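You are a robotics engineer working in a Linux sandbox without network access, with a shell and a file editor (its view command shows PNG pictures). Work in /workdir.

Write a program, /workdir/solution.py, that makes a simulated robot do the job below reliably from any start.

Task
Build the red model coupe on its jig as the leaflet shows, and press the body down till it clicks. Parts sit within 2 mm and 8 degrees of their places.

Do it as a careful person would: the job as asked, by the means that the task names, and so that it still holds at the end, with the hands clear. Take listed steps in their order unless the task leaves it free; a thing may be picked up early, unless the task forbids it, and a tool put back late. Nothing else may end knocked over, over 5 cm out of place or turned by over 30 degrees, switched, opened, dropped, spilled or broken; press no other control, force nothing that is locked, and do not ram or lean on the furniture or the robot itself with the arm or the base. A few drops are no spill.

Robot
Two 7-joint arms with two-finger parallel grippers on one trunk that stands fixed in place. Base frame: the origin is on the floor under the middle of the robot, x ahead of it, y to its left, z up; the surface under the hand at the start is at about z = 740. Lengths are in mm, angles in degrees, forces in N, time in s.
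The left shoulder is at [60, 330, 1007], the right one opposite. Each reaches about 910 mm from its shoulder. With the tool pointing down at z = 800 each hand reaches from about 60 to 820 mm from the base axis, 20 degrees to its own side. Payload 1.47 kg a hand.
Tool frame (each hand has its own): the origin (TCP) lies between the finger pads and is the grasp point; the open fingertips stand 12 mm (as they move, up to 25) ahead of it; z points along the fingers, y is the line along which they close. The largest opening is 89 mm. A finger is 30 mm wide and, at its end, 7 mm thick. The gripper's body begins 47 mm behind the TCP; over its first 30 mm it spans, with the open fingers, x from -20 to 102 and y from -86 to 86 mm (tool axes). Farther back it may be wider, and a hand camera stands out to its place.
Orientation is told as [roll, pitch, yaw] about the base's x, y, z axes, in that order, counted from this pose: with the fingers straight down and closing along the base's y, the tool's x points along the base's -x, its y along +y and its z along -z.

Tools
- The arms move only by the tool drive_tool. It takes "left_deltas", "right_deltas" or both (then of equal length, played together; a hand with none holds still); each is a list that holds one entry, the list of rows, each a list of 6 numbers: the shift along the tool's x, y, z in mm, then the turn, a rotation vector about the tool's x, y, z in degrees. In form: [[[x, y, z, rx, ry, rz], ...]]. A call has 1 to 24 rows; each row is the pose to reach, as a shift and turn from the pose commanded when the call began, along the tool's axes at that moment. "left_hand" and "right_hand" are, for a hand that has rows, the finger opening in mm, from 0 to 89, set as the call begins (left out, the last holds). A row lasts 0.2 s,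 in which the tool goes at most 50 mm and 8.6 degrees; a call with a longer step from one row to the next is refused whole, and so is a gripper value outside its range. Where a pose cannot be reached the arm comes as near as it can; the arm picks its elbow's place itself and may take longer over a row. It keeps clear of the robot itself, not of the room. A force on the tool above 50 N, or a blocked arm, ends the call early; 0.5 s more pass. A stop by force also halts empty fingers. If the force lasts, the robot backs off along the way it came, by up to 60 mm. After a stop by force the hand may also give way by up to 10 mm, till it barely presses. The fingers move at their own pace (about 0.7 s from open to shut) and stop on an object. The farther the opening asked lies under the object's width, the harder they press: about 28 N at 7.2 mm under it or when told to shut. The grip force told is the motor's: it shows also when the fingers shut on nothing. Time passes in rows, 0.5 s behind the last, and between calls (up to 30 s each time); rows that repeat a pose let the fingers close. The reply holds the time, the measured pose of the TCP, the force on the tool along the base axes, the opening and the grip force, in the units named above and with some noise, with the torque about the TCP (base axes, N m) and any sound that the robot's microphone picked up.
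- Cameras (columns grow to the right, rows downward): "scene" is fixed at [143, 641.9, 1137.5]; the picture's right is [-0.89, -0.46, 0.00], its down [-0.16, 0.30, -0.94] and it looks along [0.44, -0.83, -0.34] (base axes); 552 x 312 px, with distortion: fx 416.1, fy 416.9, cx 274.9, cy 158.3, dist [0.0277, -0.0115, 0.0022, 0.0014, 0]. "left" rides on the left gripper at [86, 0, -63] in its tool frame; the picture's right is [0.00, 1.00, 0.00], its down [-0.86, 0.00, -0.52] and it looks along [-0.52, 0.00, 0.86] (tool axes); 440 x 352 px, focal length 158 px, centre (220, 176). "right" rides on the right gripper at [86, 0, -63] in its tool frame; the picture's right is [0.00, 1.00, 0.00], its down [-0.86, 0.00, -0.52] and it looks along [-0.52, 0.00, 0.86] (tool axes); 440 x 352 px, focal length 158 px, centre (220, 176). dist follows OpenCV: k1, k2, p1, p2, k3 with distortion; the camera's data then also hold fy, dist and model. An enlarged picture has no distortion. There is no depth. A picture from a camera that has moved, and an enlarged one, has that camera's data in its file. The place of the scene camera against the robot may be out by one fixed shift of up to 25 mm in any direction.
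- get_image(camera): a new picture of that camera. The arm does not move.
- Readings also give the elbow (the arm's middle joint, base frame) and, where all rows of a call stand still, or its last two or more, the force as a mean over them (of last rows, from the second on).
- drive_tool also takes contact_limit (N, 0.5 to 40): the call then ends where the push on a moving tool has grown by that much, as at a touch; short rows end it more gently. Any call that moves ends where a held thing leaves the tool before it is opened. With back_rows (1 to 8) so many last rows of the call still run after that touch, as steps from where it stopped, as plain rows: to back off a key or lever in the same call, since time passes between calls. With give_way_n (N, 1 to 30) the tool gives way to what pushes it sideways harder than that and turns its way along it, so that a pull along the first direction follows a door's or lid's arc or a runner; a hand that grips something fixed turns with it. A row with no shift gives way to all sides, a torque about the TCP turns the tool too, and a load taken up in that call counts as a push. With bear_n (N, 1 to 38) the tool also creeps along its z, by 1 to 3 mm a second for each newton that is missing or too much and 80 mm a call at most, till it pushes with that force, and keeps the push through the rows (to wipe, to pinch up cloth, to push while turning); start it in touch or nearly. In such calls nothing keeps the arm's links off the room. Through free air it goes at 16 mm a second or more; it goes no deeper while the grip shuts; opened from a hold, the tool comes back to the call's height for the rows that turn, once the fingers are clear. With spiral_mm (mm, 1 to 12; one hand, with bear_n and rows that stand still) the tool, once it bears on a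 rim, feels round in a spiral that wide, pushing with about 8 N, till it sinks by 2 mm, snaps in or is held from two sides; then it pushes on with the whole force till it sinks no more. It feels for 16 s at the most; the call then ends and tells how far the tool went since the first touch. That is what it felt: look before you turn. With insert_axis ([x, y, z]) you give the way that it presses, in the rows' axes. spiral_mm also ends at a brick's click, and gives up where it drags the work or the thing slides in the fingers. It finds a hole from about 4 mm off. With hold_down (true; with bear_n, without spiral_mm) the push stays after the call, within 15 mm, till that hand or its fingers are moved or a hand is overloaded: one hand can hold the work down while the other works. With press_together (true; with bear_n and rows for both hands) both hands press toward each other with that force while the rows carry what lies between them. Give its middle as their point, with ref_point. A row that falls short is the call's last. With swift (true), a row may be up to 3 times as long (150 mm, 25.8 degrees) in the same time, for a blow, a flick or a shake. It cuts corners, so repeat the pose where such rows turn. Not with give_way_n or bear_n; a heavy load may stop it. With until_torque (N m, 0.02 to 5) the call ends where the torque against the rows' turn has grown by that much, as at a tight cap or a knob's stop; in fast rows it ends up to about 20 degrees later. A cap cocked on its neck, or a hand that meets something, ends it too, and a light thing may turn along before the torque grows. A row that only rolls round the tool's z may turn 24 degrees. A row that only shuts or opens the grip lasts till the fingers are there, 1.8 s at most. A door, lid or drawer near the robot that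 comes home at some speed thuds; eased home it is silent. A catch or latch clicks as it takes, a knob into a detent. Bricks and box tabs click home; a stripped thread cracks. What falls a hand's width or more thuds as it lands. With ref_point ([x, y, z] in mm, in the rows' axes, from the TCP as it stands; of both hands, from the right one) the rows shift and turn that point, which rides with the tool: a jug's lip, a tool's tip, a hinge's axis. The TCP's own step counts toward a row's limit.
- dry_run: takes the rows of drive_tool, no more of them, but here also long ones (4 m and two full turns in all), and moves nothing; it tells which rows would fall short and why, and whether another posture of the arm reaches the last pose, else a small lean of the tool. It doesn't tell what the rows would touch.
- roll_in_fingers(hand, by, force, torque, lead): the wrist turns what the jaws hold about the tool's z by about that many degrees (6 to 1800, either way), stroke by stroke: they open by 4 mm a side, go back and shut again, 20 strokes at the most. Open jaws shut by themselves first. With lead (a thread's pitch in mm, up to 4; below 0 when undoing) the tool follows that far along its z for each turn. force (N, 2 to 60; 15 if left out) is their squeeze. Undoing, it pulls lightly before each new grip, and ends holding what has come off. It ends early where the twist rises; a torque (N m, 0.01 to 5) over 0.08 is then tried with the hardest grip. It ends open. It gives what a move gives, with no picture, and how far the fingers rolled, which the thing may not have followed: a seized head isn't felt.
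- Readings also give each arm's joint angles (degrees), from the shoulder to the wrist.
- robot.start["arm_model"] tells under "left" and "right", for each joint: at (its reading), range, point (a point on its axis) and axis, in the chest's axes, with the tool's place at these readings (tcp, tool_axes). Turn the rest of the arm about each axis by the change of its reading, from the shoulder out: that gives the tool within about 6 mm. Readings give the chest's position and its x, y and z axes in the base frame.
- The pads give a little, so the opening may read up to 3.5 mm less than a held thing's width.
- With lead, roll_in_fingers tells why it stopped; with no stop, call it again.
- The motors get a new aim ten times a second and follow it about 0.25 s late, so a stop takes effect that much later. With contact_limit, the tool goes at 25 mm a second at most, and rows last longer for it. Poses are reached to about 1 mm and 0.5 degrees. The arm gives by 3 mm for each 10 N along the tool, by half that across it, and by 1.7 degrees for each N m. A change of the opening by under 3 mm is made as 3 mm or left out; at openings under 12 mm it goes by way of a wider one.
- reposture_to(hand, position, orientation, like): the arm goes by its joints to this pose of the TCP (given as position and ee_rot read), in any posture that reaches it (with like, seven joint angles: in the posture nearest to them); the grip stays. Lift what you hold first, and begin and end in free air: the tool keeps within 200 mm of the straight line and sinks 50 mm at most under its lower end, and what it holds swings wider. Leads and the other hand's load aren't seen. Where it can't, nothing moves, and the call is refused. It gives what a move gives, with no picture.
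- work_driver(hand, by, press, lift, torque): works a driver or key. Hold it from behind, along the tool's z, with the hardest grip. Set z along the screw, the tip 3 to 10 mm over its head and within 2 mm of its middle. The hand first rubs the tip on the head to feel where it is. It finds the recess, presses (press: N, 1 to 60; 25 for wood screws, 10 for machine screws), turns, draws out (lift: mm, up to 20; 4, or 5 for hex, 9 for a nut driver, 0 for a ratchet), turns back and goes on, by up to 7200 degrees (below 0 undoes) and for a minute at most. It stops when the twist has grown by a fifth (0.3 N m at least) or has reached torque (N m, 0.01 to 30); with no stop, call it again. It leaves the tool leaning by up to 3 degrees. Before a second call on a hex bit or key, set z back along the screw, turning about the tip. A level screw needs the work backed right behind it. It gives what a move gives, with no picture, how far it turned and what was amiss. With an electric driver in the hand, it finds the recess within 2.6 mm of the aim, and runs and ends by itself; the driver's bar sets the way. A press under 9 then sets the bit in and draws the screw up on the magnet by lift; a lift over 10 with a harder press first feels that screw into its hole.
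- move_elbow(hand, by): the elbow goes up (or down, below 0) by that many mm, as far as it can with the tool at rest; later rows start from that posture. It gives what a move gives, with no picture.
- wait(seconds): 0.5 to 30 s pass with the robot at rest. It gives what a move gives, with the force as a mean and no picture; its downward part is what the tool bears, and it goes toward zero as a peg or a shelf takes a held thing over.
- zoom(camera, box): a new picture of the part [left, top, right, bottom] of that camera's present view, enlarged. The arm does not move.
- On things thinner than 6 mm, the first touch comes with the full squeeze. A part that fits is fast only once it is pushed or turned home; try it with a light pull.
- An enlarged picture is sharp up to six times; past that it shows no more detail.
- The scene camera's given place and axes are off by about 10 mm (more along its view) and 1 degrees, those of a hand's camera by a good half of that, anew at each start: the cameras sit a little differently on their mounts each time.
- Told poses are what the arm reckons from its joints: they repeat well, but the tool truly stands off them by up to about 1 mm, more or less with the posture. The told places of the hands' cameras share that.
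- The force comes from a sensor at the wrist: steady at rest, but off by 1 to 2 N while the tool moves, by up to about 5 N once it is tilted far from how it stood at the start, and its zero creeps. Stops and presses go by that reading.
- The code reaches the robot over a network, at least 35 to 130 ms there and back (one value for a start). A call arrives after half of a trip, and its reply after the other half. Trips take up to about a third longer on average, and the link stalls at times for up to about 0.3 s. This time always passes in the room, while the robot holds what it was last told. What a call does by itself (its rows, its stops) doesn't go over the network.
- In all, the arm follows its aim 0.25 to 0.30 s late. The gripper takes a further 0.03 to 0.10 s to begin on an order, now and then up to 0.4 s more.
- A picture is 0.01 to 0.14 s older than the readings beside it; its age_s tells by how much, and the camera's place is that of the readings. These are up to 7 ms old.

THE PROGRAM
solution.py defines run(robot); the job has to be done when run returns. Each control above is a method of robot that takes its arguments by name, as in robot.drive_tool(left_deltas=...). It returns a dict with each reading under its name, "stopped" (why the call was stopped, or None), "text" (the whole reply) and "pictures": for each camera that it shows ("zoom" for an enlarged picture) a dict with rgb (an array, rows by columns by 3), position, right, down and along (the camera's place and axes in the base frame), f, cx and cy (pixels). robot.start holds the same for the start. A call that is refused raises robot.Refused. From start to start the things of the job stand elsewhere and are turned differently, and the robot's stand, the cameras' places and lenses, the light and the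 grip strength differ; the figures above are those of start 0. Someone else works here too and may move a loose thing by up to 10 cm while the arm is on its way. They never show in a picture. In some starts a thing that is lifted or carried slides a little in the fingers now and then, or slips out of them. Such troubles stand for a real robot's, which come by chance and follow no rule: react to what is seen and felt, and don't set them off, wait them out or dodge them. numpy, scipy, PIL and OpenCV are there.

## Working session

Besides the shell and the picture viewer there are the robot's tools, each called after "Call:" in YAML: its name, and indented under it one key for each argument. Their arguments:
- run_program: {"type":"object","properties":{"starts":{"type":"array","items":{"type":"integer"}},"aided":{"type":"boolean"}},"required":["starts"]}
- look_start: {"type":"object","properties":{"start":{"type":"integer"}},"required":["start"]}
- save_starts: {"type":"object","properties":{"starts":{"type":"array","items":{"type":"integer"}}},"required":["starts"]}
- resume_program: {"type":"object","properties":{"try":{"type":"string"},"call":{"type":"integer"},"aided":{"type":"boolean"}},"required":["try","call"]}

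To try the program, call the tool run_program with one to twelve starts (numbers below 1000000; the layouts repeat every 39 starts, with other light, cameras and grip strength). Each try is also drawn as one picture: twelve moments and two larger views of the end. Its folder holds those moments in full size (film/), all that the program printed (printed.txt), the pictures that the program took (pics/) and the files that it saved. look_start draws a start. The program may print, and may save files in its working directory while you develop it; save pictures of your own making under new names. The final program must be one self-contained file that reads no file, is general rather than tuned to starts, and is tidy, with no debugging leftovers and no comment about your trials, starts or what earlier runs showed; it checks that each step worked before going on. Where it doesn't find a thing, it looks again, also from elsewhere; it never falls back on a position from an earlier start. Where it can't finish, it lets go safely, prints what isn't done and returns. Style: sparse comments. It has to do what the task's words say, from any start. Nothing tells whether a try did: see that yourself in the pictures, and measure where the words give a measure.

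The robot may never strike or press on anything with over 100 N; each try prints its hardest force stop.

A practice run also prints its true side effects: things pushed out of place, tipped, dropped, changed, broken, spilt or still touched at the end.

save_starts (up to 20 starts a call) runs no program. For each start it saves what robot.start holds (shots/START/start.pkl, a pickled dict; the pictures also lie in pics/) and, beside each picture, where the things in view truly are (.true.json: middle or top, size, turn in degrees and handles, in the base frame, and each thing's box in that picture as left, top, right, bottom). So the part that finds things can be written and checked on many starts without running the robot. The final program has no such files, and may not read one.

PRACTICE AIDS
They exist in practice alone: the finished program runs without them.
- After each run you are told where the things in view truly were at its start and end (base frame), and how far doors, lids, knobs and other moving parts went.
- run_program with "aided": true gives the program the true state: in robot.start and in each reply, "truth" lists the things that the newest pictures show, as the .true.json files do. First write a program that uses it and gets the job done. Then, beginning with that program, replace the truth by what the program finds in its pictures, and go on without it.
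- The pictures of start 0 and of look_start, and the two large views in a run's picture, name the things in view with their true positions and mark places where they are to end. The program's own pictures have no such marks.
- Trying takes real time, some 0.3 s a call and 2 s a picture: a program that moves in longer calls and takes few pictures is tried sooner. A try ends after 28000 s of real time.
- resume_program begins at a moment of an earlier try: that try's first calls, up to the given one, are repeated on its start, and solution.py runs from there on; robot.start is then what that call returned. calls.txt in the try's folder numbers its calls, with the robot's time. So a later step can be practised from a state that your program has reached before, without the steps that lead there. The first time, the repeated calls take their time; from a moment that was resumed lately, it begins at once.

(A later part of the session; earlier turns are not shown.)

Call:
run_program:
  starts: [0,3,6,8]

```text
start 0: the program ran to its end; ended at 1220 s after 680 calls; force stops 0; side effects: none; picture: runs/015_start0/film.png
truly, at the start (base frame, mm): wheel set middle [518.0, 179.0, 763.0], turned -48.0 degrees; wheel set middle [577.0, 79.0, 763.0], turned -108.0 degrees; engine block middle [678.0, 172.0, 760.0], turned -169.0 degrees; intake plenum middle [621.0, 237.0, 744.0], turned 80.0 degrees; intake plenum middle [684.0, -211.0, 754.0], turned 11.0 degrees; rear silencer middle [605.0, 148.0, 756.0], turned 117.0 degrees; spare wheel middle [550.0, -210.0, 754.0], turned -80.0 degrees; cockpit tub middle [694.0, -398.0, 759.0], turned 27.0 degrees; tan bucket seat middle [490.0, -45.0, 766.0], turned 1.0 degrees; tan bucket seat middle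 [465.0, -113.0, 756.0], turned -170.0 degrees; cockpit dashboard middle [560.0, -354.0, 757.0], turned 106.0 degrees; rear wing middle [542.0, -424.0, 746.0], turned -150.0 degrees; coupe body middle [692.0, -95.0, 770.0], turned -90.0 degrees; black floor pan middle [580.0, -95.0, 769.0], turned -90.0 degrees; coupe project board middle [620.0, -95.0, 753.0], turned -90.0 degrees
truly, at the end (base frame, mm): wheel set middle [579.0, -150.0, 772.0], turned 89.0 degrees; wheel set middle [581.0, -43.0, 772.0], turned -91.0 degrees; engine block middle [581.0, -41.0, 778.0], turned -91.0 degrees; intake plenum middle [591.0, -42.0, 787.0], turned 89.0 degrees; intake plenum middle [571.0, -41.0, 787.0], turned -91.0 degrees; rear silencer middle [581.0, -12.0, 774.0], turned -91.0 degrees; spare wheel middle [580.0, -169.0, 772.0], turned -78.0 degrees; cockpit tub middle [580.0, -97.0, 778.0], turned -91.0 degrees; tan bucket seat middle [596.0, -86.0, 786.0], turned -91.0 degrees; tan bucket seat middle [564.0, -85.0, 786.0], turned -90.0 degrees; cockpit dashboard middle [580.0, -120.0, 785.0], turned -91.0 degrees; rear wing middle [581.0, -14.0, 804.0], turned -90.0 degrees; coupe body middle [580.0, -95.0, 786.0], turned -91.0 degrees; folded blue t-shirt middle [554.0, 602.0, 771.0], turned -89.0 degrees; folded blue t-shirt middle [563.0, 607.0, 750.0], turned -91.0 degrees
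[679] The coupe is built and its body has clicked home.

start 3: the program ran to its end; ended at 1113 s after 603 calls; force stops 0; side effects: none; picture: runs/015_start3/film.png
truly, at the start (base frame, mm): wheel set middle [629.0, 330.0, 753.0], turned 61.0 degrees; wheel set middle [474.0, 18.0, 759.0], turned 116.0 degrees; engine block middle [734.0, 238.0, 750.0], turned -13.0 degrees; intake plenum middle [670.0, 79.0, 754.0], turned 149.0 degrees; intake plenum middle [687.0, 37.0, 754.0], turned -161.0 degrees; rear silencer middle [621.0, 29.0, 756.0], turned 51.0 degrees; spare wheel middle [705.0, -323.0, 754.0], turned 10.0 degrees; cockpit tub middle [721.0, -408.0, 757.0], turned -28.0 degrees; tan bucket seat middle [498.0, -285.0, 766.0], turned -107.0 degrees; tan bucket seat middle [485.0, -71.0, 766.0], turned 94.0 degrees; cockpit dashboard middle [542.0, -415.0, 753.0], turned -9.0 degrees; rear wing middle [620.0, -360.0, 756.0], turned 171.0 degrees; coupe body middle [692.0, -95.0, 770.0], turned -90.0 degrees; black floor pan middle [580.0, -95.0, 769.0], turned -90.0 degrees; coupe project board middle [620.0, -95.0, 753.0], turned -90.0 degrees
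truly, at the end (base frame, mm): wheel set middle [579.0, -42.0, 772.0], turned 90.0 degrees; wheel set middle [579.0, -150.0, 772.0], turned 90.0 degrees; engine block middle [580.0, -40.0, 778.0], turned -90.0 degrees; intake plenum middle [570.0, -40.0, 787.0], turned -90.0 degrees; intake plenum middle [590.0, -40.0, 787.0], turned -89.0 degrees; rear silencer middle [580.0, -11.0, 774.0], turned -90.0 degrees; spare wheel middle [580.0, -168.0, 772.0], turned 10.0 degrees; cockpit tub middle [580.0, -96.0, 778.0], turned -90.0 degrees; tan bucket seat middle [564.0, -85.0, 786.0], turned -90.0 degrees; tan bucket seat middle [596.0, -85.0, 786.0], turned -91.0 degrees; cockpit dashboard middle [580.0, -118.0, 785.0], turned -90.0 degrees; rear wing middle [580.0, -13.0, 804.0], turned -90.0 degrees; coupe body middle [580.0, -95.0, 786.0], turned -90.0 degrees; folded blue t-shirt middle [554.0, 602.0, 771.0], turned -89.0 degrees; folded blue t-shirt middle [563.0, 607.0, 750.0], turned -91.0 degrees
[602] The coupe is built and its body has clicked home.

start 6: the program ran to its end; ended at 972 s after 608 calls; force stops 0; side effects: none; picture: runs/015_start6/film.png
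truly, at the start (base frame, mm): wheel set middle [548.0, 239.0, 763.0], turned -90.0 degrees; wheel set middle [618.0, 133.0, 763.0], turned -50.0 degrees; engine block middle [625.0, 243.0, 760.0], turned 149.0 degrees; intake plenum middle [684.0, 275.0, 754.0], turned -90.0 degrees; intake plenum middle [756.0, 224.0, 754.0], turned 127.0 degrees; rear silencer middle [506.0, 2.0, 756.0], turned 120.0 degrees; spare wheel middle [575.0, -147.0, 754.0], turned -19.0 degrees; cockpit tub middle [714.0, -310.0, 757.0], turned 22.0 degrees; tan bucket seat middle [458.0, -280.0, 756.0], turned 131.0 degrees; tan bucket seat middle [464.0, 126.0, 756.0], turned 90.0 degrees; cockpit dashboard middle [562.0, -212.0, 757.0], turned 174.0 degrees; rear wing middle [459.0, -99.0, 749.0], turned -158.0 degrees; coupe body middle [692.0, 5.0, 770.0], turned -90.0 degrees; black floor pan middle [580.0, 5.0, 769.0], turned -90.0 degrees; coupe project board middle [620.0, 5.0, 753.0], turned -90.0 degrees
truly, at the end (base frame, mm): wheel set middle [582.0, 57.0, 772.0], turned -90.0 degrees; wheel set middle [582.0, -50.0, 772.0], turned 90.0 degrees; engine block middle [580.0, 59.0, 778.0], turned -90.0 degrees; intake plenum middle [570.0, 58.0, 787.0], turned -90.0 degrees; intake plenum middle [590.0, 58.0, 787.0], turned 90.0 degrees; rear silencer middle [581.0, 87.0, 774.0], turned -90.0 degrees; spare wheel middle [581.0, -69.0, 772.0], turned -21.0 degrees; cockpit tub middle [581.0, 3.0, 778.0], turned -90.0 degrees; tan bucket seat middle [564.0, 14.0, 786.0], turned -90.0 degrees; tan bucket seat middle [596.0, 14.0, 786.0], turned -90.0 degrees; cockpit dashboard middle [401.0, 21.0, 747.0], turned -80.0 degrees; rear wing middle [459.0, -99.0, 746.0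], turned -158.0 degrees; coupe body middle [692.0, 5.0, 770.0], turned -90.0 degrees; black floor pan middle [580.0, 5.0, 769.0], turned -90.0 degrees; coupe project board middle [620.0, 5.0, 753.0], turned -90.0 degrees; folded blue t-shirt middle [555.0, 702.0, 771.0], turned -89.0 degrees
[607] Not done: the dashboard could not be fitted. Still to be fitted: dashboard, body, wing.

start 8: the program ran to its end; ended at 1051 s after 591 calls; force stops 0; side effects: none; picture: runs/015_start8/film.png
truly, at the start (base frame, mm): wheel set middle [490.0, 205.0, 759.0], turned -122.0 degrees; wheel set middle [725.0, 332.0, 753.0], turned -80.0 degrees; engine block middle [663.0, 260.0, 760.0], turned -99.0 degrees; intake plenum middle [590.0, 197.0, 754.0], turned -89.0 degrees; intake plenum middle [752.0, 163.0, 754.0], turned 146.0 degrees; rear silencer middle [482.0, 55.0, 756.0], turned 71.0 degrees; spare wheel middle [482.0, -151.0, 754.0], turned -124.0 degrees; cockpit tub middle [756.0, -274.0, 760.0], turned -145.0 degrees; tan bucket seat middle [464.0, -254.0, 756.0], turned 112.0 degrees; tan bucket seat middle [655.0, -246.0, 766.0], turned -124.0 degrees; cockpit dashboard middle [568.0, -244.0, 757.0], turned -69.0 degrees; rear wing middle [475.0, -11.0, 753.0], turned 74.0 degrees; coupe body middle [692.0, 5.0, 770.0], turned -90.0 degrees; black floor pan middle [580.0, 5.0, 769.0], turned -90.0 degrees; coupe project board middle [620.0, 5.0, 753.0], turned -90.0 degrees
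truly, at the end (base frame, mm): wheel set middle [580.0, -50.0, 772.0], turned -90.0 degrees; wheel set middle [581.0, 57.0, 772.0], turned -90.0 degrees; engine block middle [580.0, 59.0, 778.0], turned -90.0 degrees; intake plenum middle [570.0, 58.0, 787.0], turned -89.0 degrees; intake plenum middle [590.0, 59.0, 787.0], turned 90.0 degrees; rear silencer middle [581.0, 88.0, 774.0], turned -90.0 degrees; spare wheel middle [580.0, -69.0, 772.0], turned -121.0 degrees; cockpit tub middle [581.0, 3.0, 778.0], turned -90.0 degrees; tan bucket seat middle [596.0, 14.0, 786.0], turned -90.0 degrees; tan bucket seat middle [564.0, 14.0, 786.0], turned -90.0 degrees; cockpit dashboard middle [580.0, -20.0, 785.0], turned -90.0 degrees; rear wing middle [581.0, 86.0, 804.0], turned -90.0 degrees; coupe body middle [580.0, 4.0, 786.0], turned -90.0 degrees; folded blue t-shirt middle [554.0, 702.0, 771.0], turned -89.0 degrees; folded blue t-shirt middle [563.0, 707.0, 750.0], turned -91.0 degrees
[590] The coupe is built and its body has clicked home.
```

```bash
cd /workdir && awk '/===== dash/{f=1} f' runs/015_start6/log.txt | cut -c1-190
```

```text
[522] ===== dashboard
[532] examine dashboard [172 172  97 -48 -48] 0.61 [ 561.2 -212.7  756.2] 0
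[532]   pick right cost 1.1 own 1.1 direct 0.2 w58 lean 0 roll 0
[536] pre [-0.5  0.1  0. ] 0.73
[539] grip 58.1 58.0 [-0.4  0.1 -0.6] [ 0.1 -0.1 -0.1]
[542] sight [-0.7  0.4  0. ] 311 0.6
[543] hand [ 0.4  0.3 -0.4] [ 0.4 -0.7  0.3] 0.65
[544]    said ['stopped in row 5 (right hand): the force on the tool changed by as much as '] [0.5 0.1 0.1]
[545]    said ['stopped in row 4 (right hand): the force on the tool changed by as much as '] [0.3 0.  0.4]
[547] hand [ 0.   0.  -0.1] [ 0.2 -0.1  0.2] 0.66
[547] miss 0.8 [-0.4  0.3  7.1 -0.3 -0.1 -0. ] [0.3 0.  0.4]
[550] sight [0.2 0.2 0. ] 330 0.6
[551] hand [ 0.  0. -0.] [ 0.1 -0.   0. ] 0.66
[552]    said ['stopped in row 5 (right hand): the force on the tool changed by as much as '] [0.5 0.1 0.3]
[553]    said ['stopped in row 5 (right hand): the force on the tool changed by as much as '] [ 0.4 -0.1  0.7]
[555] hand [ 0. -0. -0.] [-0.   0.1 -0. ] 0.67
[555] miss 0.9 [-0.3  0.2  7.2 -0.3  0.  -0. ] [ 0.4 -0.1  0.7]
[558] sight [-0.1 -0.1  0. ] 328 0.59
[559] hand [ 0. -0.  0.] [-0.2  0.  -0.3] 0.65
[561]    said ['stopped in row 4 (right hand): the force on the tool changed by as much as '] [0.6 0.2 0.4]
[563] hand [ 0. -0. -0.] [-0.1 -0.1  0. ] 0.66
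[563] miss 0.9 [ 0.   0.6  7.3 -0.  -0.   0.2] [0.6 0.2 0.4]
[565] sight [0.  0.3 0. ] 310 0.61
[566] hand [-0. -0.  0.] [-0.1  0.  -0.2] 0.64
[568]    said ['stopped in row 11 (right hand): the force on the tool changed by as much as'] [ 0.  -0.4  0.4]
[570] hand [ 0.4  0.1 -0.4] [-0.4  0.2 -0.3] 0.67
[570] miss 0.8 [-1.7  0.6  1.8  0.3  0.   0.3] [ 0.  -0.4  0.4]
[572] sight [ 0.3 -0.6  0. ] 345 0.63
[573] hand [-0. -0.  0.] [-0.1 -0.1 -0.1] 0.65
[575]    said ['stopped in row 4 (right hand): the force on the tool changed by as much as '] [ 0.3 -0.5  0.6]
[576] hand [ 0. -0.  0.] [-0.   0.1  0. ] 0.66
[576] miss 1.2 [ 0.2  0.9  7.7 -0.  -0.2 -0.1] [ 0.3 -0.5  0.6]
[579] sight [0.2 0.  0. ] 343 0.61
[580] hand [-0. -0.  0.] [-0.2 -0.1 -0.3] 0.65
[582]    said ['stopped in row 4 (right hand): the force on the tool changed by as much as '] [ 0.4 -0.4  0.1]
[584] hand [ 0.  0. -0.] [0.1 0.1 0.2] 0.66
[584] miss 1.4 [-0.3  1.9  7.7  0.  -0.2 -0.1] [ 0.4 -0.4  0.1]
[587] sight [-0.1  0.1  0. ] 339 0.61
[588] hand [-0.  0.  0.] [-0.  -0.  -0.1] 0.65
[590]    said ['stopped in row 4 (right hand): the force on the tool changed by as much as '] [ 0.3 -0.1  0.5]
[592] hand [ 0.  0. -0.] [0.1 0.1 0.2] 0.67
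[592] miss 1.3 [-0.9  0.1  7.7 -0.1 -0.2 -0.2] [ 0.3 -0.1  0.5]
[593] set down 5.3 [400.  20. 739.] 0.0
[596] hand [-0.   0.   0.1] [ 0.1  0.3 -0. ] 0.66
[597]    said ['stopped in row 14 (right hand): the force on the tool changed by as much as'] [ 0.6 -0.2 -0.1]
[599] ===== dashboard
[600]    said ['the right forearm leant on something, up to 55 N', 'hardest press of base, trunk or arm so far: 45 N', 'stops so far: 1', 'stopped in row 11 (right hand): the arm was blocked
[600]   travel fell short [ 159.6 -187.    73.5    0.1    1.   -36.1] [101.5, -65.9, -65.0, 144.7, -56.5, 82.6, 1.6] 308.0 234.0 0.0
[600] Trying again: the right arm was stopped on its way.
[600] ===== dashboard
[601]    said ['the right forearm leant on something, up to 52 N', 'hardest press of base, trunk or arm so far: 47 N', 'stops so far: 2', 'stopped in row 3 (right hand): the arm was blocked 
[601]   travel fell short [ 125.9 -213.    69.8    0.5    1.4  -45.8] [101.1, -65.3, -64.2, 144.8, -55.5, 82.1, 1.0] 308.0 225.0 0.0
[601] Trying again: the right arm was stopped on its way.
[601] ===== dashboard
[602]    said ['the right forearm leant on something, up to 49 N', 'hardest press of base, trunk or arm so far: 47 N', 'stops so far: 3', 'stopped in row 3 (right hand): the arm was blocked 
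[602]   travel fell short [ 124.9 -215.7   66.7    0.7    1.7  -45.9] [100.7, -65.3, -63.5, 145.0, -54.9, 81.9, 0.9] 308.0 225.0 0.0
[602] Trying again: the right arm was stopped on its way.
[602] ===== dashboard
[603]    said ['the right forearm leant on something, up to 53 N', 'hardest press of base, trunk or arm so far: 53 N', 'stops so far: 4', 'stopped in row 3 (right hand): the arm was blocked 
[603]   travel fell short [ 122.3 -218.5   61.2    0.8    1.9  -46.1] [99.9, -64.4, -62.1, 145.2, -53.4, 81.4, 0.6] 308.0 225.0 0.0
[603] Trying again: the right arm was stopped on its way.
[603] ===== dashboard
[604]    said ['the right forearm leant on something, up to 57 N', 'hardest press of base, trunk or arm so far: 53 N', 'stops so far: 5', 'stopped in row 3 (right hand): the arm was blocked;
[604]   travel fell short [ 118.9 -221.2   56.6    0.7    2.3  -46.3] [99.0, -63.8, -60.9, 145.4, -52.3, 81.0, 0.4] 308.0 225.0 0.0
[604] Trying again: the right arm was stopped on its way.
[604] ===== dashboard
[605]    said ['the right forearm leant on something, up to 55 N', 'hardest press of base, trunk or arm so far: 53 N', 'stops so far: 6', 'stopped in row 3 (right hand): the arm was blocked 
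[605]   travel fell short [ 115.8 -224.5   53.1    1.     2.6  -47. ] [98.5, -63.5, -60.1, 145.6, -51.5, 80.6, 0.1] 308.0 224.0 0.0
[605] Trying again: the right arm was stopped on its way.
[605] ===== dashboard
[606]    said ['the right forearm leant on something, up to 68 N', 'hardest press of base, trunk or arm so far: 58 N', 'stops so far: 7', 'stopped in row 3 (right hand): the arm was blocked 
[606]   travel fell short [ 114.7 -225.5   48.1    1.     3.   -46.8] [97.1, -62.3, -58.7, 145.7, -50.0, 79.7, -0.5] 308.0 224.0 0.0
[606] Trying again: the right arm was stopped on its way.
[606] ===== dashboard
[607]    said ['the right forearm leant on something, up to 48 N', 'hardest press of base, trunk or arm so far: 58 N', 'stops so far: 8', 'stopped in row 3 (right hand): the arm was blocked 
[607]   travel fell short [ 113.2 -228.5   45.8    1.4    3.3  -47.3] [96.6, -61.7, -58.3, 145.7, -49.0, 79.0, -1.1] 308.0 224.0 0.0
[607] Trying again: the right arm was stopped on its way.
[607] Not done: the dashboard could not be fitted. Still to be fitted: dashboard, body, wing.
[608]    said ['the right forearm leant on something, up to 46 N', 'hardest press of base, trunk or arm so far: 58 N', 'stops so far: 9', 'stopped in row 3 (right hand): the arm was blocked 
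[608]   travel fell short [ 110.8 -228.    42.8    1.4    3.2  -47.2] [92.6, -57.3, -56.1, 146.2, -45.1, 75.7, -4.2] 308.0 224.0 0.0
[608] cpu 130
```

```bash
cd /workdir && cut -c1-150 runs/015_start0/log.txt | grep -v "hand \[\|sight"
```

```text
[16] cal left [-0.3 -0.4 -3.9 -0.   0.1 -0. ] 0.27 0.54 0.69
[31] cal right [-0.2 -0.2  1.5 -0.7  0.1 -0.5] 0.13 0.52 0.72
[31] ===== wheel set
[80] survey body691,-94 tub694,-396 dash560,-352 spar550,-209 seat464,-113 seat489,-45 engi677,172 wing542,-423 whee517,180 whee577,78 sile605,148 ple
[89] examine wheel set [205 205  37 -99] 0.64 [577.3  79.2 761.8] 7
[89]   pick left cost 0.3 own 0.4 direct 0.0 w77 lean 3 roll 0
[92] pre [ 0.2 -0.1  0. ] 0.61
[95] grip 76.8 77.0 [-0.3 -0.3  0.5] [ 0.2 -0.1  0.6]
[103] miss 0.0 [ 0.7  0.1  0.3  0.   0.  -0.4] [ 0.4 -0.1  1.7]
[112] check wheel [-0.1 -0.  -0.1 -0.2  0.   0. ] 0.56 base [-0.1 -0.2  0.1]
[112] ===== wheel set
[122] examine wheel set [ 217  217  213  -94 -113] 0.65 [517.5 179.9 761.8] 2
[122]   pick right cost 0.5 own 0.4 direct -0.1 w77 lean 2 roll 0
[126] pre [ 0.6 -0.3  0. ] 0.6
[129] grip 76.8 77.0 [ 0.1 -0.2 -0.1] [-0.1  0.2  0.4]
[137] miss 0.0 [-0.   0.3  0.5  0.1 -0.  -0.1] [0.3 0.  2.4]
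[146] check wheel [-0.2  0.3 -0.1 -0.1  0.   0.1] 0.59 base [ 0.1 -0.2  0.4]
[146] ===== engine
[155] examine engine [271 263 223 223 -88] 0.63 [677.6 171.9 759.4] 1
[155]   pick left cost 0.4 own 0.5 direct 0.0 w38 lean 1 roll 0
[158] pre [-0.1  0.3 -0. ] 0.64
[161] grip 36.7 37.6 [-0.1  0.3  0.1] [-0.1 -0.1  0.6]
[169] miss 0.0 [ 0.4  0.7 -0.1  0.4  0.1  0.1] [-0.2 -0.3  0.6]
[179] check engin [ 0.5  0.2  0.6  0.   0.3 -0.1] 0.64 base [ 0.7 -0.3  0.2]
[179] ===== plenum
[188] examine plenum [398 398 123 -10 -14] 0.74 [620.9 237.4 743.7] 0
[188]   pick left cost 0.6 own 0.8 direct 0.0 w30 lean 0 roll 0
[192] pre [ 0.1  0.2 -0. ] 0.84
[195] grip 30.0 30.1 [-0.5 -0.1 -0.1] [ 0.  -0.2  0.5]
[203] miss 0.0 [-0.1  0.7  0.5  0.3  0.  -0.1] [ 0.3 -0.3  2.4]
[212] check plenu [ 0.3  0.  -0.   0.1 -0.3 -0.1] 0.82 base [ 0.2  0.  -0. ]
[212] ===== plenum
[222] examine plenum [376 373 356 136 136] 0.72 [ 684.2 -210.2  754.2] 1
[222]   pick right cost 0.6 own 0.9 direct -0.0 w30 lean 1 roll 0
[225] pre [-0.1  0.2 -0. ] 0.7
[228] grip 30.0 30.1 [-0.2  0.1 -0.6] [0.2 0.3 0.1]
[237] miss 0.0 [-0.3 -0.   1.3 -0.2  0.3 -0.5] [-0.3  0.2  3.4]
[245] check plenu [ 0.3 -0.1  0.2 -0.2 -0.2 -0.3] 0.85 base [-0.1 -0.   0.4]
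[245] ===== silencer
[256] examine silencer [198 198 182 167 167] 0.69 [605.3 148.2 754.8] 1
[256]   pick left cost 0.7 own 0.8 direct 0.0 w42 lean 1 roll 0
[260] pre [-0.1  0.2  0. ] 0.72
[263] grip 42.1 42.1 [-0.3 -0.6  0.1] [ 0.4 -0.3  0.6]
[273] miss 0.0 [ 0.   0.5  0.4 -0.4 -0.5 -0.3] [0.1 0.  2.5]
[282] check silen [ 0.   0.5  0.4 -0.4 -0.2 -0.7] 0.73 base [ 0.2  0.1 -0.1]
[282] ===== spare wheel
[292] examine spare wheel [220 220 142  -9 -17] 0.85 [ 550.1 -209.4  753.8] 1
[292]   pick right cost 0.8 own 1.1 direct -0.2 w22 lean 1 roll 0
[296] pre [0.2 0.3 0. ] 0.86
[299] grip 21.4 22.0 [ 0.3  0.  -0.3] [0.3 0.3 0. ]
[307] miss 0.0 [-0.3  0.3  1.1 -0.2 -0.6  0. ] [-0.8  0.5  3.6]
[317] check spare [-0.1  0.1  0.6 -0.8  0.4 -0. ] 0.75 base [ 0.3 -0.1  0.1]
[317] ===== tub
[326] examine tub [769 769 768 257   7] 0.72 [ 694.9 -397.   758.1] 12
[326]   pick right cost 0.1 own 0.5 direct -0.1 w64 lean 12 roll 0
[328] pre [-0.2  0.1  0. ] 0.81
[331] grip 64.7 64.5 [-0.6  0.1 -0.1] [0.2 0.3 0.4]
[340] miss 0.0 [-0.   0.7  0.3 -0.3  0.1 -0.2] [0.6 0.4 2.5]
[348] check tub [-0.2  0.1  0.4 -0.1  0.  -0.3] 0.69 base [ 0.3 -0.2  0.4]
[348] ===== seat
[358] examine seat [193 192 192 -39 -41] 0.59 [490.5 -44.6 765.6] 0
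[358]   pick right cost 1.3 own 1.4 direct -0.1 w13 lean 0 roll 0
[361] pre [ 0.2  0.1 -0. ] 0.65
[364] grip 13.7 12.7 [-0.1  0.3  0. ] [0.4 0.4 0.3]
[370]    said ['stopped in row 6 (right hand): the force on the tool changed by as much as '] [0.5 0.4 0.6]
[371] miss 0.5 [-2.9  0.6  3.  -0.4 11.1 -1. ] [0.5 0.4 0.6]
[378]    said ['stopped in row 6 (right hand): the force on the tool changed by as much as '] [0.2 0.1 0.8]
[380] miss 0.6 [-0.3  0.2  5.3  0.3  1.2  0.2] [0.2 0.1 0.8]
[385]    said ['stopped in row 6 (right hand): the force on the tool changed by as much as '] [0.3 0.2 0.7]
[386] miss 0.5 [-0.1  0.1  5.1  0.   0.8 -0.5] [0.3 0.2 0.7]
[391]    said ['stopped in row 7 (right hand): the force on the tool changed by as much as '] [0.4 0.5 0.5]
[392] miss 0.5 [  2.3   0.4   4.6  -1.  -12.9   0.5] [0.4 0.5 0.5]
[399]    said ['stopped in row 6 (right hand): the force on the tool changed by as much as '] [0.3 0.  0.9]
[400] miss 3.2 [-3.   0.2  7.6  0.2  6.7 -0.4] [0.3 0.  0.9]
[406]    said ['stopped in row 6 (right hand): the force on the tool changed by as much as '] [0.  0.6 0.9]
[408] miss 2.0 [-0.7 -0.4  6.  -0.   1.6 -0.4] [0.  0.6 0.9]
[414]    said ['stopped in row 7 (right hand): the force on the tool changed by as much as '] [-0.2  0.5  0.6]
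[415] miss 1.8 [-0.4  0.6  6.5  0.1  1.4  0.3] [-0.2  0.5  0.6]
[416] set down 5.6 [400.  -4. 739.] 22.0
[419]    said ['stopped in row 11 (right hand): the force on the tool changed by as much as'] [0.6 0.4 0.2]
[421] ===== seat
[432] examine seat [184 184 183 -48 -65] 0.58 [400.   -2.7 755.5] 1
[432]   pick right cost 1.3 own 1.4 direct -0.1 w13 lean 1 roll 0
[435] pre [-0.3  0.2 -0. ] 0.6
[438] grip 13.3 12.7 [-0.1 -0.1  0.7] [0.5 0.3 0.3]
[447] miss 0.0 [-0.5 -0.1  0.6 -0.3 -0.8 -0.5] [0.9 0.5 2. ]
[454] check seat [-0.2  0.1  0.1 -0.4 -0.7 -0.8] 0.64 base [ 0.2 -0.   0.3]
[454] ===== seat
[464] examine seat [179 175 175 -20 -80] 0.6 [ 464.8 -111.6  755.1] 0
[464]   pick right cost 1.2 own 1.4 direct -0.1 w13 lean 0 roll 0
[468] pre [0.4 0.2 0. ] 0.67
[471] grip 13.7 12.7 [0.  0.3 0.2] [0.5 0.2 0.3]
[480] miss 0.0 [-0.5  0.8  0.7  0.4 -1.2  0.4] [0.4 0.2 1.8]
[488] check seat [-0.2  0.1  0.   0.3 -0.6 -0.3] 0.63 base [ 0.1 -0.   0. ]
[488] ===== dashboard
[497] examine dashboard [251 251 251  66  22] 0.69 [ 559.4 -351.7  756.1] 0
[497]   pick right cost 0.9 own 1.1 direct 0.1 w58 lean 0 roll 0
[500] pre [ 0.2 -0.7 -0. ] 0.7
[503] grip 58.1 58.0 [-0.   0.1 -0.2] [0.7 0.4 0.3]
[510]    said ['stopped in row 5 (right hand): the force on the tool changed by as much as '] [0.9 0.2 0.7]
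[511] miss 0.2 [-0.5  0.3  7.1  0.5  0.   0.2] [0.9 0.2 0.7]
[516]    said ['stopped in row 5 (right hand): the force on the tool changed by as much as '] [0.4 0.2 1.2]
[518] miss 0.3 [-0.2  0.7  7.2 -0.1  0.2 -0.2] [0.4 0.2 1.2]
[523]    said ['stopped in row 5 (right hand): the force on the tool changed by as much as '] [0.6 0.4 1.3]
[524] miss 0.3 [-0.3  0.2  7.  -0.1  0.2 -0.3] [0.6 0.4 1.3]
[529]    said ['stopped in row 7 (right hand): the force on the tool changed by as much as '] [0.7 0.7 0.1]
[530] miss 0.3 [-1.4  0.4  3.8  0.2 -0.8 -0.1] [0.7 0.7 0.1]
[536]    said ['stopped in row 5 (right hand): the force on the tool changed by as much as '] [0.3 0.3 0.6]
[538] miss 0.4 [ 0.2  0.3  7.1 -0.3  0.1 -0.2] [0.3 0.3 0.6]
[543]    said ['stopped in row 5 (right hand): the force on the tool changed by as much as '] [0.3 0.2 1.1]
[545] miss 0.4 [-0.1  1.6  7.1 -0.3  0.1 -0.2] [0.3 0.2 1.1]
[551]    said ['stopped in row 4 (right hand): the force on the tool changed by as much as '] [0.4 0.3 1.2]
[552] miss 0.3 [-0.5 -0.2  7.2 -0.3  0.1 -0.2] [0.4 0.3 1.2]
[553] set down 5.2 [400.  -4. 739.] 1.0
[557]    said ['stopped in row 15 (right hand): the force on the tool changed by as much as'] [0.7 0.1 0.8]
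[559] ===== dashboard
[569] examine dashboard [213 213 213 -29 -30] 0.63 [400.4  -3.5 746.3] 0
[569]   pick right cost 1.2 own 1.1 direct 0.1 w58 lean 0 roll 0
[573] pre [-0.1  0.5 -0. ] 0.71
[576] grip 58.1 58.0 [-0.5 -0.8 -0. ] [0.2 0.2 0.4]
[584] miss 0.0 [-0.6  0.2 -0.1 -0.2 -0.  -0.4] [0.4 0.2 0.3]
[594] check dashb [-1.  -0.   0.3 -0.1 -0.1 -0.2] 0.63 base [-0.2 -0.  -0.1]
[594] ===== body
[602] examine body [465 465 464 -88 -97] 0.62 [691.3 -93.5 769.8] 0
[602]   pick right cost 0.1 own 0.3 direct -0.1 w80 lean 0 roll 0
[605] pre [ 0.2  0.1 -0. ] 0.65
[608] grip 78.8 79.6 [ 0.2 -0.4  0.7] [0.5 0.1 0.7]
[615]    said ['stopped in row 16 (right hand): the force on the tool changed by as much as'] [0.6 0.  0.5]
[616] miss 0.0 [-0.4  0.1  1.5 -0.  -0.  -0.2] [0.6 0.  0.5]
[626] check body [-0.4  0.1  1.7 -0.2 -0.1 -0.2] 0.63 base [-0.2  0.  -0. ]
[644]    said ['heard: snap'] [-1.7 -0.5 29.5]
[644] press right [-2.1 -0.5 29. ] snap [-0.2  0.8 -1.4]
[652] check body [-0.3 -0.4  0.2 -0.2 -0.1 -0.2] 0.63 base [-0.3  0.   0. ]
[652] ===== wing
[659] examine wing [269 269 141  94 -34] 0.76 [ 541.1 -423.2  746.2] 0
[659]   pick right cost 3.1 own 3.5 direct -0.0 w15 lean 0 roll 0
[661] pre [ 0.2 -0.3 -0. ] 0.87
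[664] grip 15.6 15.200000000000003 [-0.2  0.7  0.1] [ 0.5 -0.3  0.4]
[671] miss 0.0 [-0.1  0.8  0.2 -0.3  0.1 -0. ] [-0.1 -0.2  2.5]
[679] check wing [0.2 0.6 0.4 0.3 0.3 0. ] 0.76 base [0.4 0.1 0.1]
[679] The coupe is built and its body has clicked home.
[680] cpu 152
```

```bash
cd /workdir && for s in 3 8; do echo "--- $s"; grep -v "hand \[\|sight\|pre \[\|grip \|examine\|  pick" runs/015_start$s/log.txt | cut -c1-120; done; echo; grep -n "check\|miss" runs/015_start6/log.txt | head -22 | cut -c1-110
```

```text
--- 3
[19] cal left [ 3.8 -2.1 11.5 -0.4  0.6  0.3] 0.12 0.5 0.69
[35] cal right [ 6.6 -3.6 -4.7 -0.2  0.1  0.7] 0.28 0.53 0.74
[35] ===== wheel set
[84] survey body691,-95 tub721,-408 dash542,-415 spar705,-323 seat498,-285 seat485,-71 engi735,237 wing619,-360 whee474,
[107] miss 0.0 [-0.  -0.6  0.5  0.3 -0.  -0.9] [0.1 0.  0.6]
[116] check wheel [ 0.  -0.9 -0.  -0.1  0.  -0.4] 0.64 base [0.1 0.  0. ]
[116] ===== wheel set
[139] miss 0.0 [ 0.1 -0.1  0.3 -0.2 -0.   0.1] [-0.1 -0.4  2.5]
[148] check wheel [ 0.1 -0.8 -0.2 -0.1 -0.   0.3] 0.67 base [ 0.5 -0.5 -0. ]
[148] ===== engine
[172] miss 0.0 [ 0.   0.3  0.3 -0.1  0.2  0.1] [0.3 0.6 0.3]
[181] check engin [ 0.1  0.1  0.6 -0.   0.4  0.2] 0.61 base [ 0.4 -0.   0.1]
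[181] ===== plenum
[193] Trying again: the plenum has moved.
[193] ===== plenum
[252] survey body692,-94 tub721,-408 dash542,-415 spar705,-323 seat498,-285 seat485,-71 wing619,-360 sile620,28 plen622,
[275] miss 0.0 [ 0.3 -0.1  0.8  0.3 -0.2  0.1] [-0.1  1.1  2.3]
[282] check plenu [ 0.3 -0.3  0.1 -0.1 -0.3 -0. ] 0.8 base [-0.1  0.1  0. ]
[282] ===== plenum
[306] miss 0.0 [ 0.1  0.8  0.9 -1.5  0.1  0.2] [0.1 0.9 2.4]
[314] check plenu [-0.2  0.3  0.4  0.4 -0.3  0.4] 0.79 base [-0.2 -0.2  0.1]
[314] ===== silencer
[339] miss 0.0 [-0.8  0.   1.1 -0.5 -0.5 -0.2] [-0.5  3.5  2.1]
[348] check silen [ 0.2  0.2  0.1  0.1 -0.5  0.8] 0.71 base [-0.1  0.3  0.3]
[348] ===== spare wheel
[373] miss 0.0 [-0.3  0.3  0.9 -0.1  0.1 -0. ] [-0.3 -0.8  1.8]
[383] check spare [ 0.3  0.2  0.1 -0.8 -0.8  0. ] 0.72 base [ 0.1 -0.3  0.2]
[383] ===== tub
[406] miss 0.0 [-0.1 -0.   0.3  0.1 -0.2  0.2] [ 0.8 -0.6  0. ]
[414] check tub [ 0.3 -0.2  0.1 -0.   0.1  0.1] 0.7 base [0.1 0.1 0.2]
[414] ===== seat
[441] miss 0.0 [-0.2  0.1  0.2  0.2 -1.5 -0.3] [ 0.2 -1.   0. ]
[448] check seat [-0.3  0.  -0.1 -0.3 -0.6 -0.7] 0.63 base [0.  0.4 0. ]
[448] ===== seat
[472] miss 0.0 [-0.1 -0.2  0.6  0.1 -0.4 -0. ] [-0.1 -1.5 -0.5]
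[480] check seat [-0.4  0.2 -0.2 -0.1  0.2  0.4] 0.6 base [-0.3  0.   0.1]
[480] ===== dashboard
[502] miss 0.0 [-0.2  0.6  0.2 -0.3  0.2  0.2] [ 0.7 -0.3  1. ]
[511] check dashb [-0.5  0.3 -0.2 -0.1 -0.6 -0. ] 0.66 base [-0.2 -0.4  0.4]
[511] ===== body
[535] miss 0.0 [-0.7  0.5  1.3  0.2 -0.3 -0. ] [-0.3 -2.   2.8]
[542] check body [-0.2  0.3  1.3 -0.3 -0.4 -0.1] 0.6 base [ 0. -0. -0.]
[560]    said ['heard: snap'] [-1.7 -2.2 27. ]
[560] press right [-2.1 -0.8 27.2] snap [-0.8 -0.9 -0.8]
[568] check body [ 0.5 -0.6 -0.  -0.1 -0.4 -0.1] 0.63 base [-0.2  0.   0.1]
[568] ===== wing
[593] miss 0.0 [-0.5  0.5  0.3 -0.3 -0.4 -0. ] [ 0.4 -1.4  1.9]
[602] check wing [-0.3  0.3  0.6  0.1 -0.1  0.4] 0.69 base [0.5 0.4 0.4]
[602] The coupe is built and its body has clicked home.
[603] cpu 168
--- 8
[18] cal left [ 2.1 -3.1 -4.   0.2  0.3 -0.3] 0.16 0.48 0.68
[34] cal right [-3.6 -2.  -0.   0.4  0.1 -0.1] 0.21 0.51 0.73
[34] ===== wheel set
[85] survey body691,5 tub757,-273 dash568,-244 spar482,-150 seat655,-246 seat464,-253 engi662,259 wing474,-10 whee489,20
[108] miss 0.1 [ 0.2  0.5  0.4 -0.3 -0.   0.2] [ 0.2 -0.1  1.3]
[118] check wheel [-0.   0.2 -0.  -0.  -0.   0.7] 0.59 base [-0.  -0.5 -0.1]
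[118] ===== wheel set
[141]    said ['left hand out of reach, approached as far as the arm can: row 1 (row 1: joi'] [-0.5  0.  -0.5]
[142]    said ['left hand out of reach, approached as far as the arm can: row 8 (row 8: joi'] [-0.2  0.  -0.2]
[143]    said ['left hand out of reach, approached as far as the arm can: row 1 (row 1: joi'] [-0.4 -0.1 -0.2]
[145] miss 0.1 [-2.8  1.2 18.5  0.5 -0.  -0.2] [-0.4 -0.1 -0.2]
[146]    said ['left hand out of reach, approached as far as the arm can: row 2 (row 2: joi'] [ 0.1  0.1 -0.4]
[147]    said ['left hand out of reach, approached as far as the arm can: row 1 (row 1: joi'] [ 0.1 -0.3 -0.4]
[147]   travel fell short [-5.3 -1.2 -8.7  0.9  1.7  0.3] [175.2, -83.5, -88.7, 72.8, -85.3, 95.2, -21.4] 585.0 128.0 4.
[148]    said ['left hand out of reach, approached as far as the arm can: row 1 (row 1: joi'] [-0.4 -0.1 -0.5]
[148]   travel fell short [ -7.7  -1.3 -23.    0.9   1.5  -0.2] [175.5, -82.3, -88.1, 72.0, -84.3, 96.5, -21.2] 585.0 12
[155] miss 0.1 [-0.1  0.2  0.1 -0.4 -0.   0.1] [-0.2  0.1  0.7]
[164] check wheel [ 0.3  0.2 -0.1  0.1 -0.   0.5] 0.6 base [0.3 0.  0.1]
[164] ===== engine
[189] miss 0.0 [-0.1 -0.2 -0.1  0.2  0.1 -0.1] [ 0.2 -0.3  0.9]
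[197] check engin [0.2 0.2 0.4 0.3 0.1 0.1] 0.6 base [0.  0.1 0.1]
[197] ===== plenum
[220] miss 0.2 [-0.5  1.2 -1.   1.3 -0.2 -0. ] [-0.2 -0.4  2.6]
[229] check plenu [-0.4 -0.2  0.2  0.1 -0.1  0.1] 0.81 base [-0.   0.1  0.2]
[229] ===== plenum
[255] miss 0.0 [-0.3 -1.3 -1.2 -2.1  0.1  0. ] [-0.6 -0.8  1.5]
[264] check plenu [ 0.1  0.4  0.2  0.4 -0.2  0.8] 0.79 base [ 0.4 -0.2  0.4]
[264] ===== silencer
[288]    said ['stopped in row 10 (left hand): the force on the tool changed by as much as '] [-0.5  0.8  0.5]
[290] miss 0.0 [-0.9  0.1  1.3  0.1 -0.4  0.1] [-0.5  0.8  0.5]
[299] check silen [ 0.2 -0.2  0.1 -0.2 -0.3  0.6] 0.72 base [0.5 0.3 0.3]
[299] ===== spare wheel
[325] miss 0.0 [-0.6  0.4  1.   0.   0.1  0. ] [-0.1  0.1  0. ]
[335] check spare [-0.7 -0.   0.7 -1.  -1.2 -0. ] 0.71 base [ 0.5  0.2 -0.3]
[335] ===== tub
[360] miss 0.0 [-0.3  0.1  0.5 -0.  -0.5 -0. ] [-0.5  0.2 -0.2]
[370] check tub [ 0.   0.2  0.2  0.1 -0.1 -0.2] 0.7 base [ 0.1  0.1 -0.3]
[370] ===== seat
[394]    said ['stopped in row 9 (right hand): the force on the tool changed by as much as '] [-0.2  0.3  0.2]
[396] miss 0.0 [ 0.3  0.1  0.5 -0.2  4.3 -0.8] [-0.2  0.3  0.2]
[405] check seat [ 0.4 -0.  -0.2  0.7 -0.1  0.4] 0.61 base [ 0.2 -0.1  0.1]
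[405] ===== seat
[430] miss 0.0 [ 0.   0.4  0.2 -0.  -0.5 -0.7] [-0.8  1.4  2.1]
[439] check seat [ 0.   0.2 -0.1 -0.1  0.  -1.8] 0.57 base [ 0.  -0.1 -0.1]
[439] ===== dashboard
[461]    said ['stopped in row 6 (right hand): the force on the tool changed by as much as '] [-0.2  0.2  0.6]
[462] miss 0.0 [-0.1  1.2  6.3 -0.3 -0.5 -0.5] [-0.2  0.2  0.6]
[470] miss 0.0 [-0.5  0.4  0.2 -0.  -0.4 -0.2] [0.1 0.1 2. ]
[480] check dashb [-0.8 -0.2  0.3 -0.3 -0.9 -0. ] 0.58 base [-0.2 -0.7 -0.1]
[480] ===== body
[483]    said ['left hand out of reach, approached as far as the arm can: row 3 (row 3: joi'] [-0.5  0.   0.4]
[483]   travel fell short [ 1.5 15.9 -0.9  0.1 -0.1 -4.2] [175.2, -76.3, -90.6, 62.6, -77.6, 95.7, -87.4] 616.0 61.0 0.0
[484]    said ['left hand out of reach, approached as far as the arm can: row 2 (row 2: joi'] [-0.8 -0.1  0.1]
[484]   travel fell short [ 1.9 16.1 -0.7  0.1 -0.1 -4.2] [175.2, -76.3, -90.6, 62.7, -77.6, 95.7, -87.4] 616.0 61.0 0.0
[508]    said ['stopped in row 15 (left hand): the force on the tool changed by as much as '] [-0.7 -0.5  0.9]
[509] miss 0.8 [-0.2  0.5  1.2 -0.  -0.  -0.1] [-0.7 -0.5  0.9]
[516]    said ['left hand out of reach, approached as far as the arm can: row 17 (row 17: j'] [-1.1 -0.2  0.5]
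[516]   travel fell short [-18.  -11.6   0.1  -0.   -0.2 -23.3] [175.5, -73.1, -92.1, 64.9, -73.7, 95.5, 24.1] 606.0 154
[517]    said ['left hand out of reach, approached as far as the arm can: row 2 (row 2: joi'] [-1.2 -1.   0.2]
[517]   travel fell short [-16.8 -11.1   0.1  -0.1   0.1 -21.9] [175.3, -73.1, -92.0, 65.2, -73.8, 95.1, 22.8] 606.0 154
[518]    said ['left hand out of reach, approached as far as the arm can: row 4 (row 4: joi'] [-0.6 -0.4  0.3]
[518]   travel fell short [-21.4 -22.    0.3  -0.   -0.  -36.1] [175.5, -72.1, -93.1, 66.6, -72.4, 94.3, 8.3] 587.0 126.
[519]    said ['left hand out of reach, approached as far as the arm can: row 4 (row 4: joi'] [-0.4 -0.2  0.3]
[519]   travel fell short [-15.4 -15.   -0.5  -0.1   0.1 -24.6] [175.7, -72.3, -92.5, 67.3, -72.6, 94.5, -2.1] 587.0 126
[522] check body [-0.1  0.1  1.4 -0.  -0.5 -0.1] 0.55 base [ 0.4 -0.  -0. ]
[535]    said ['heard: snap'] [-1.7  1.4 19.5]
[535] press left [-0.9  1.9 19.2] snap [ 0.4  0.4 -0.6]
[543] check body [-0.4  0.3  0.1 -0.3 -0.2 -0.2] 0.53 base [ 0.1 -0.   0.1]
[543] ===== wing
[554]    said ['the right forearm leant on something, up to 34 N', 'stops so far: 1', 'stopped in row 10 (right hand): t
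[554]   travel fell short [242.   69.2  73.8 -10.9  -4.2 -51. ] [93.5, -53.3, -64.2, 147.0, -60.1, 66.6, -72.7] 308.0 29
[554] Trying again: the right arm was stopped on its way.
[554] ===== wing
[555]    said ['stops so far: 1'] [ 0.8  0.  -0.5]
[558]    said ['stops so far: 1'] [-0.4  0.9  0.1]
[559]    said ['stops so far: 1'] [-0.3  0.5  0.7]
[562]    said ['stops so far: 1'] [-0.5  0.6 -0.6]
[565]    said ['stops so far: 1'] [ 0.2  0.5 -0.4]
[566]    said ['stops so far: 1'] [-0.4  0.   0.1]
[569]    said ['stops so far: 1'] [-0.8 -0.5  0.3]
[570]    said ['stops so far: 1'] [-1.  -0.3 -0.1]
[571]    said ['stops so far: 1'] [-1.  -0.4  0. ]
[572]    said ['stops so far: 1'] [-0.9 -0.6  0.3]
[573]    said ['stops so far: 1'] [-0.8 -0.2  0.1]
[574]    said ['stops so far: 1'] [-1.1  0.   0.4]
[578]    said ['stops so far: 1'] [-0.9 -0.3  0. ]
[579]    said ['stops so far: 1'] [-0.5 -0.3  2.1]
[581] miss 0.0 [-0.2  0.6  0.5  0.3 -0.9  0.1] [-0.5 -0.3  2.1]
[582]    said ['stops so far: 1'] [-0.8 -0.5  0. ]
[583]    said ['stops so far: 1'] [-1.  -0.5  0.1]
[584]    said ['stops so far: 1'] [-0.7 -0.4  0.4]
[587]    said ['stops so far: 1'] [-0.7 -0.6  0.1]
[588]    said ['stops so far: 1'] [-0.7 -0.7 -0.1]
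[590] check wing [-0.2  0.2  0.6  0.3 -0.5  0.2] 0.68 base [ 0.2 -0.1  0.2]
[590] The coupe is built and its body has clicked home.
[591]    said ['stops so far: 1'] [-0.6 -0.6  0.2]
[591] cpu 167

12:[111] miss 0.0 [ 0.2  0.7 -0.1  0.1  0.   0.5] [-0.1 -0.1 -0.1]
13:[121] check wheel [-0.2  1.  -0.  -0.   0.   0.1] 0.68 base [-0.3 -0.4  0.1]
22:[148] miss 0.0 [0.  0.  0.7 0.3 0.  0.3] [0.  0.  1.3]
23:[157] check wheel [ 0.3  0.3 -0.2 -0.2  0.   0. ] 0.64 base [ 0.1 -0.2  0.4]
32:[183] miss 0.0 [ 0.1 -0.2  0.8 -0.1 -0.1  0.3] [-0.3  0.   1.6]
33:[192] check engin [-0.  -0.2  0.5  0.   0.4  0.1] 0.63 base [ 0.1 -0.  -0. ]
42:[217] miss 0.0 [0.5 1.  0.5 0.1 0.  0.1] [0.  0.2 1.8]
43:[226] check plenu [ 0.2  0.3  0.1 -0.4 -0.4  0. ] 0.75 base [ 0.3 -0.2  0.1]
52:[251] miss 0.0 [ 0.7  0.2  0.9 -0.7 -0.3  0.4] [0.1 0.  1.8]
53:[260] check plenu [ 0.2 -0.2  0.1  0.1 -0.4  0.7] 0.8 base [ 0.  -0.1  0.4]
70:[309] miss 0.0 [ 0.5  0.5  1.  -0.6 -0.3 -0.7] [0.  0.4 2.7]
71:[319] check silen [ 1.2  0.2  0.3  0.1 -0.5 -0. ] 0.73 base [0.3 0.1 0.3]
80:[343] miss 0.0 [ 0.2  0.9  0.4 -0.1 -0.3 -0. ] [0.3 0.2 1.7]
81:[352] check spare [ 0.3  0.4 -0.  -0.9 -1.1 -0. ] 0.73 base [ 0.3 -0.2  0.1]
90:[377] miss 0.0 [ 0.2  0.1  0.3 -0.1  0.1  0.1] [-0.2  0.   0.6]
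91:[387] check tub [ 0.3  0.6  0.2 -0.1 -0.3  0.1] 0.6 base [0.2 0.  0. ]
101:[413] miss 0.0 [-0.1  0.8  3.8 -0.1 -1.5 -0.6] [-0.7  0.8  0.4]
106:[421] miss 0.0 [-0.2  1.   3.5 -0.2 -0.6 -0.8] [-0.9  0.6  0.3]
111:[429] miss 0.0 [0.2 1.6 3.6 0.3 0.1 1.7] [-1.   0.6  0.6]
116:[437] miss 0.0 [-0.5  1.1  0.8  0.3  0.2 -0.5] [-0.5  0.3  0.5]
117:[446] check seat [-0.1  0.1  0.   0.5 -0.1 -0.5] 0.59 base [0.1 0.4 0.2]
127:[474] miss 0.0 [-0.3  0.1  4.2 -0.3 -0.2 -0.2] [ 0.  -0.4  0. ]
```

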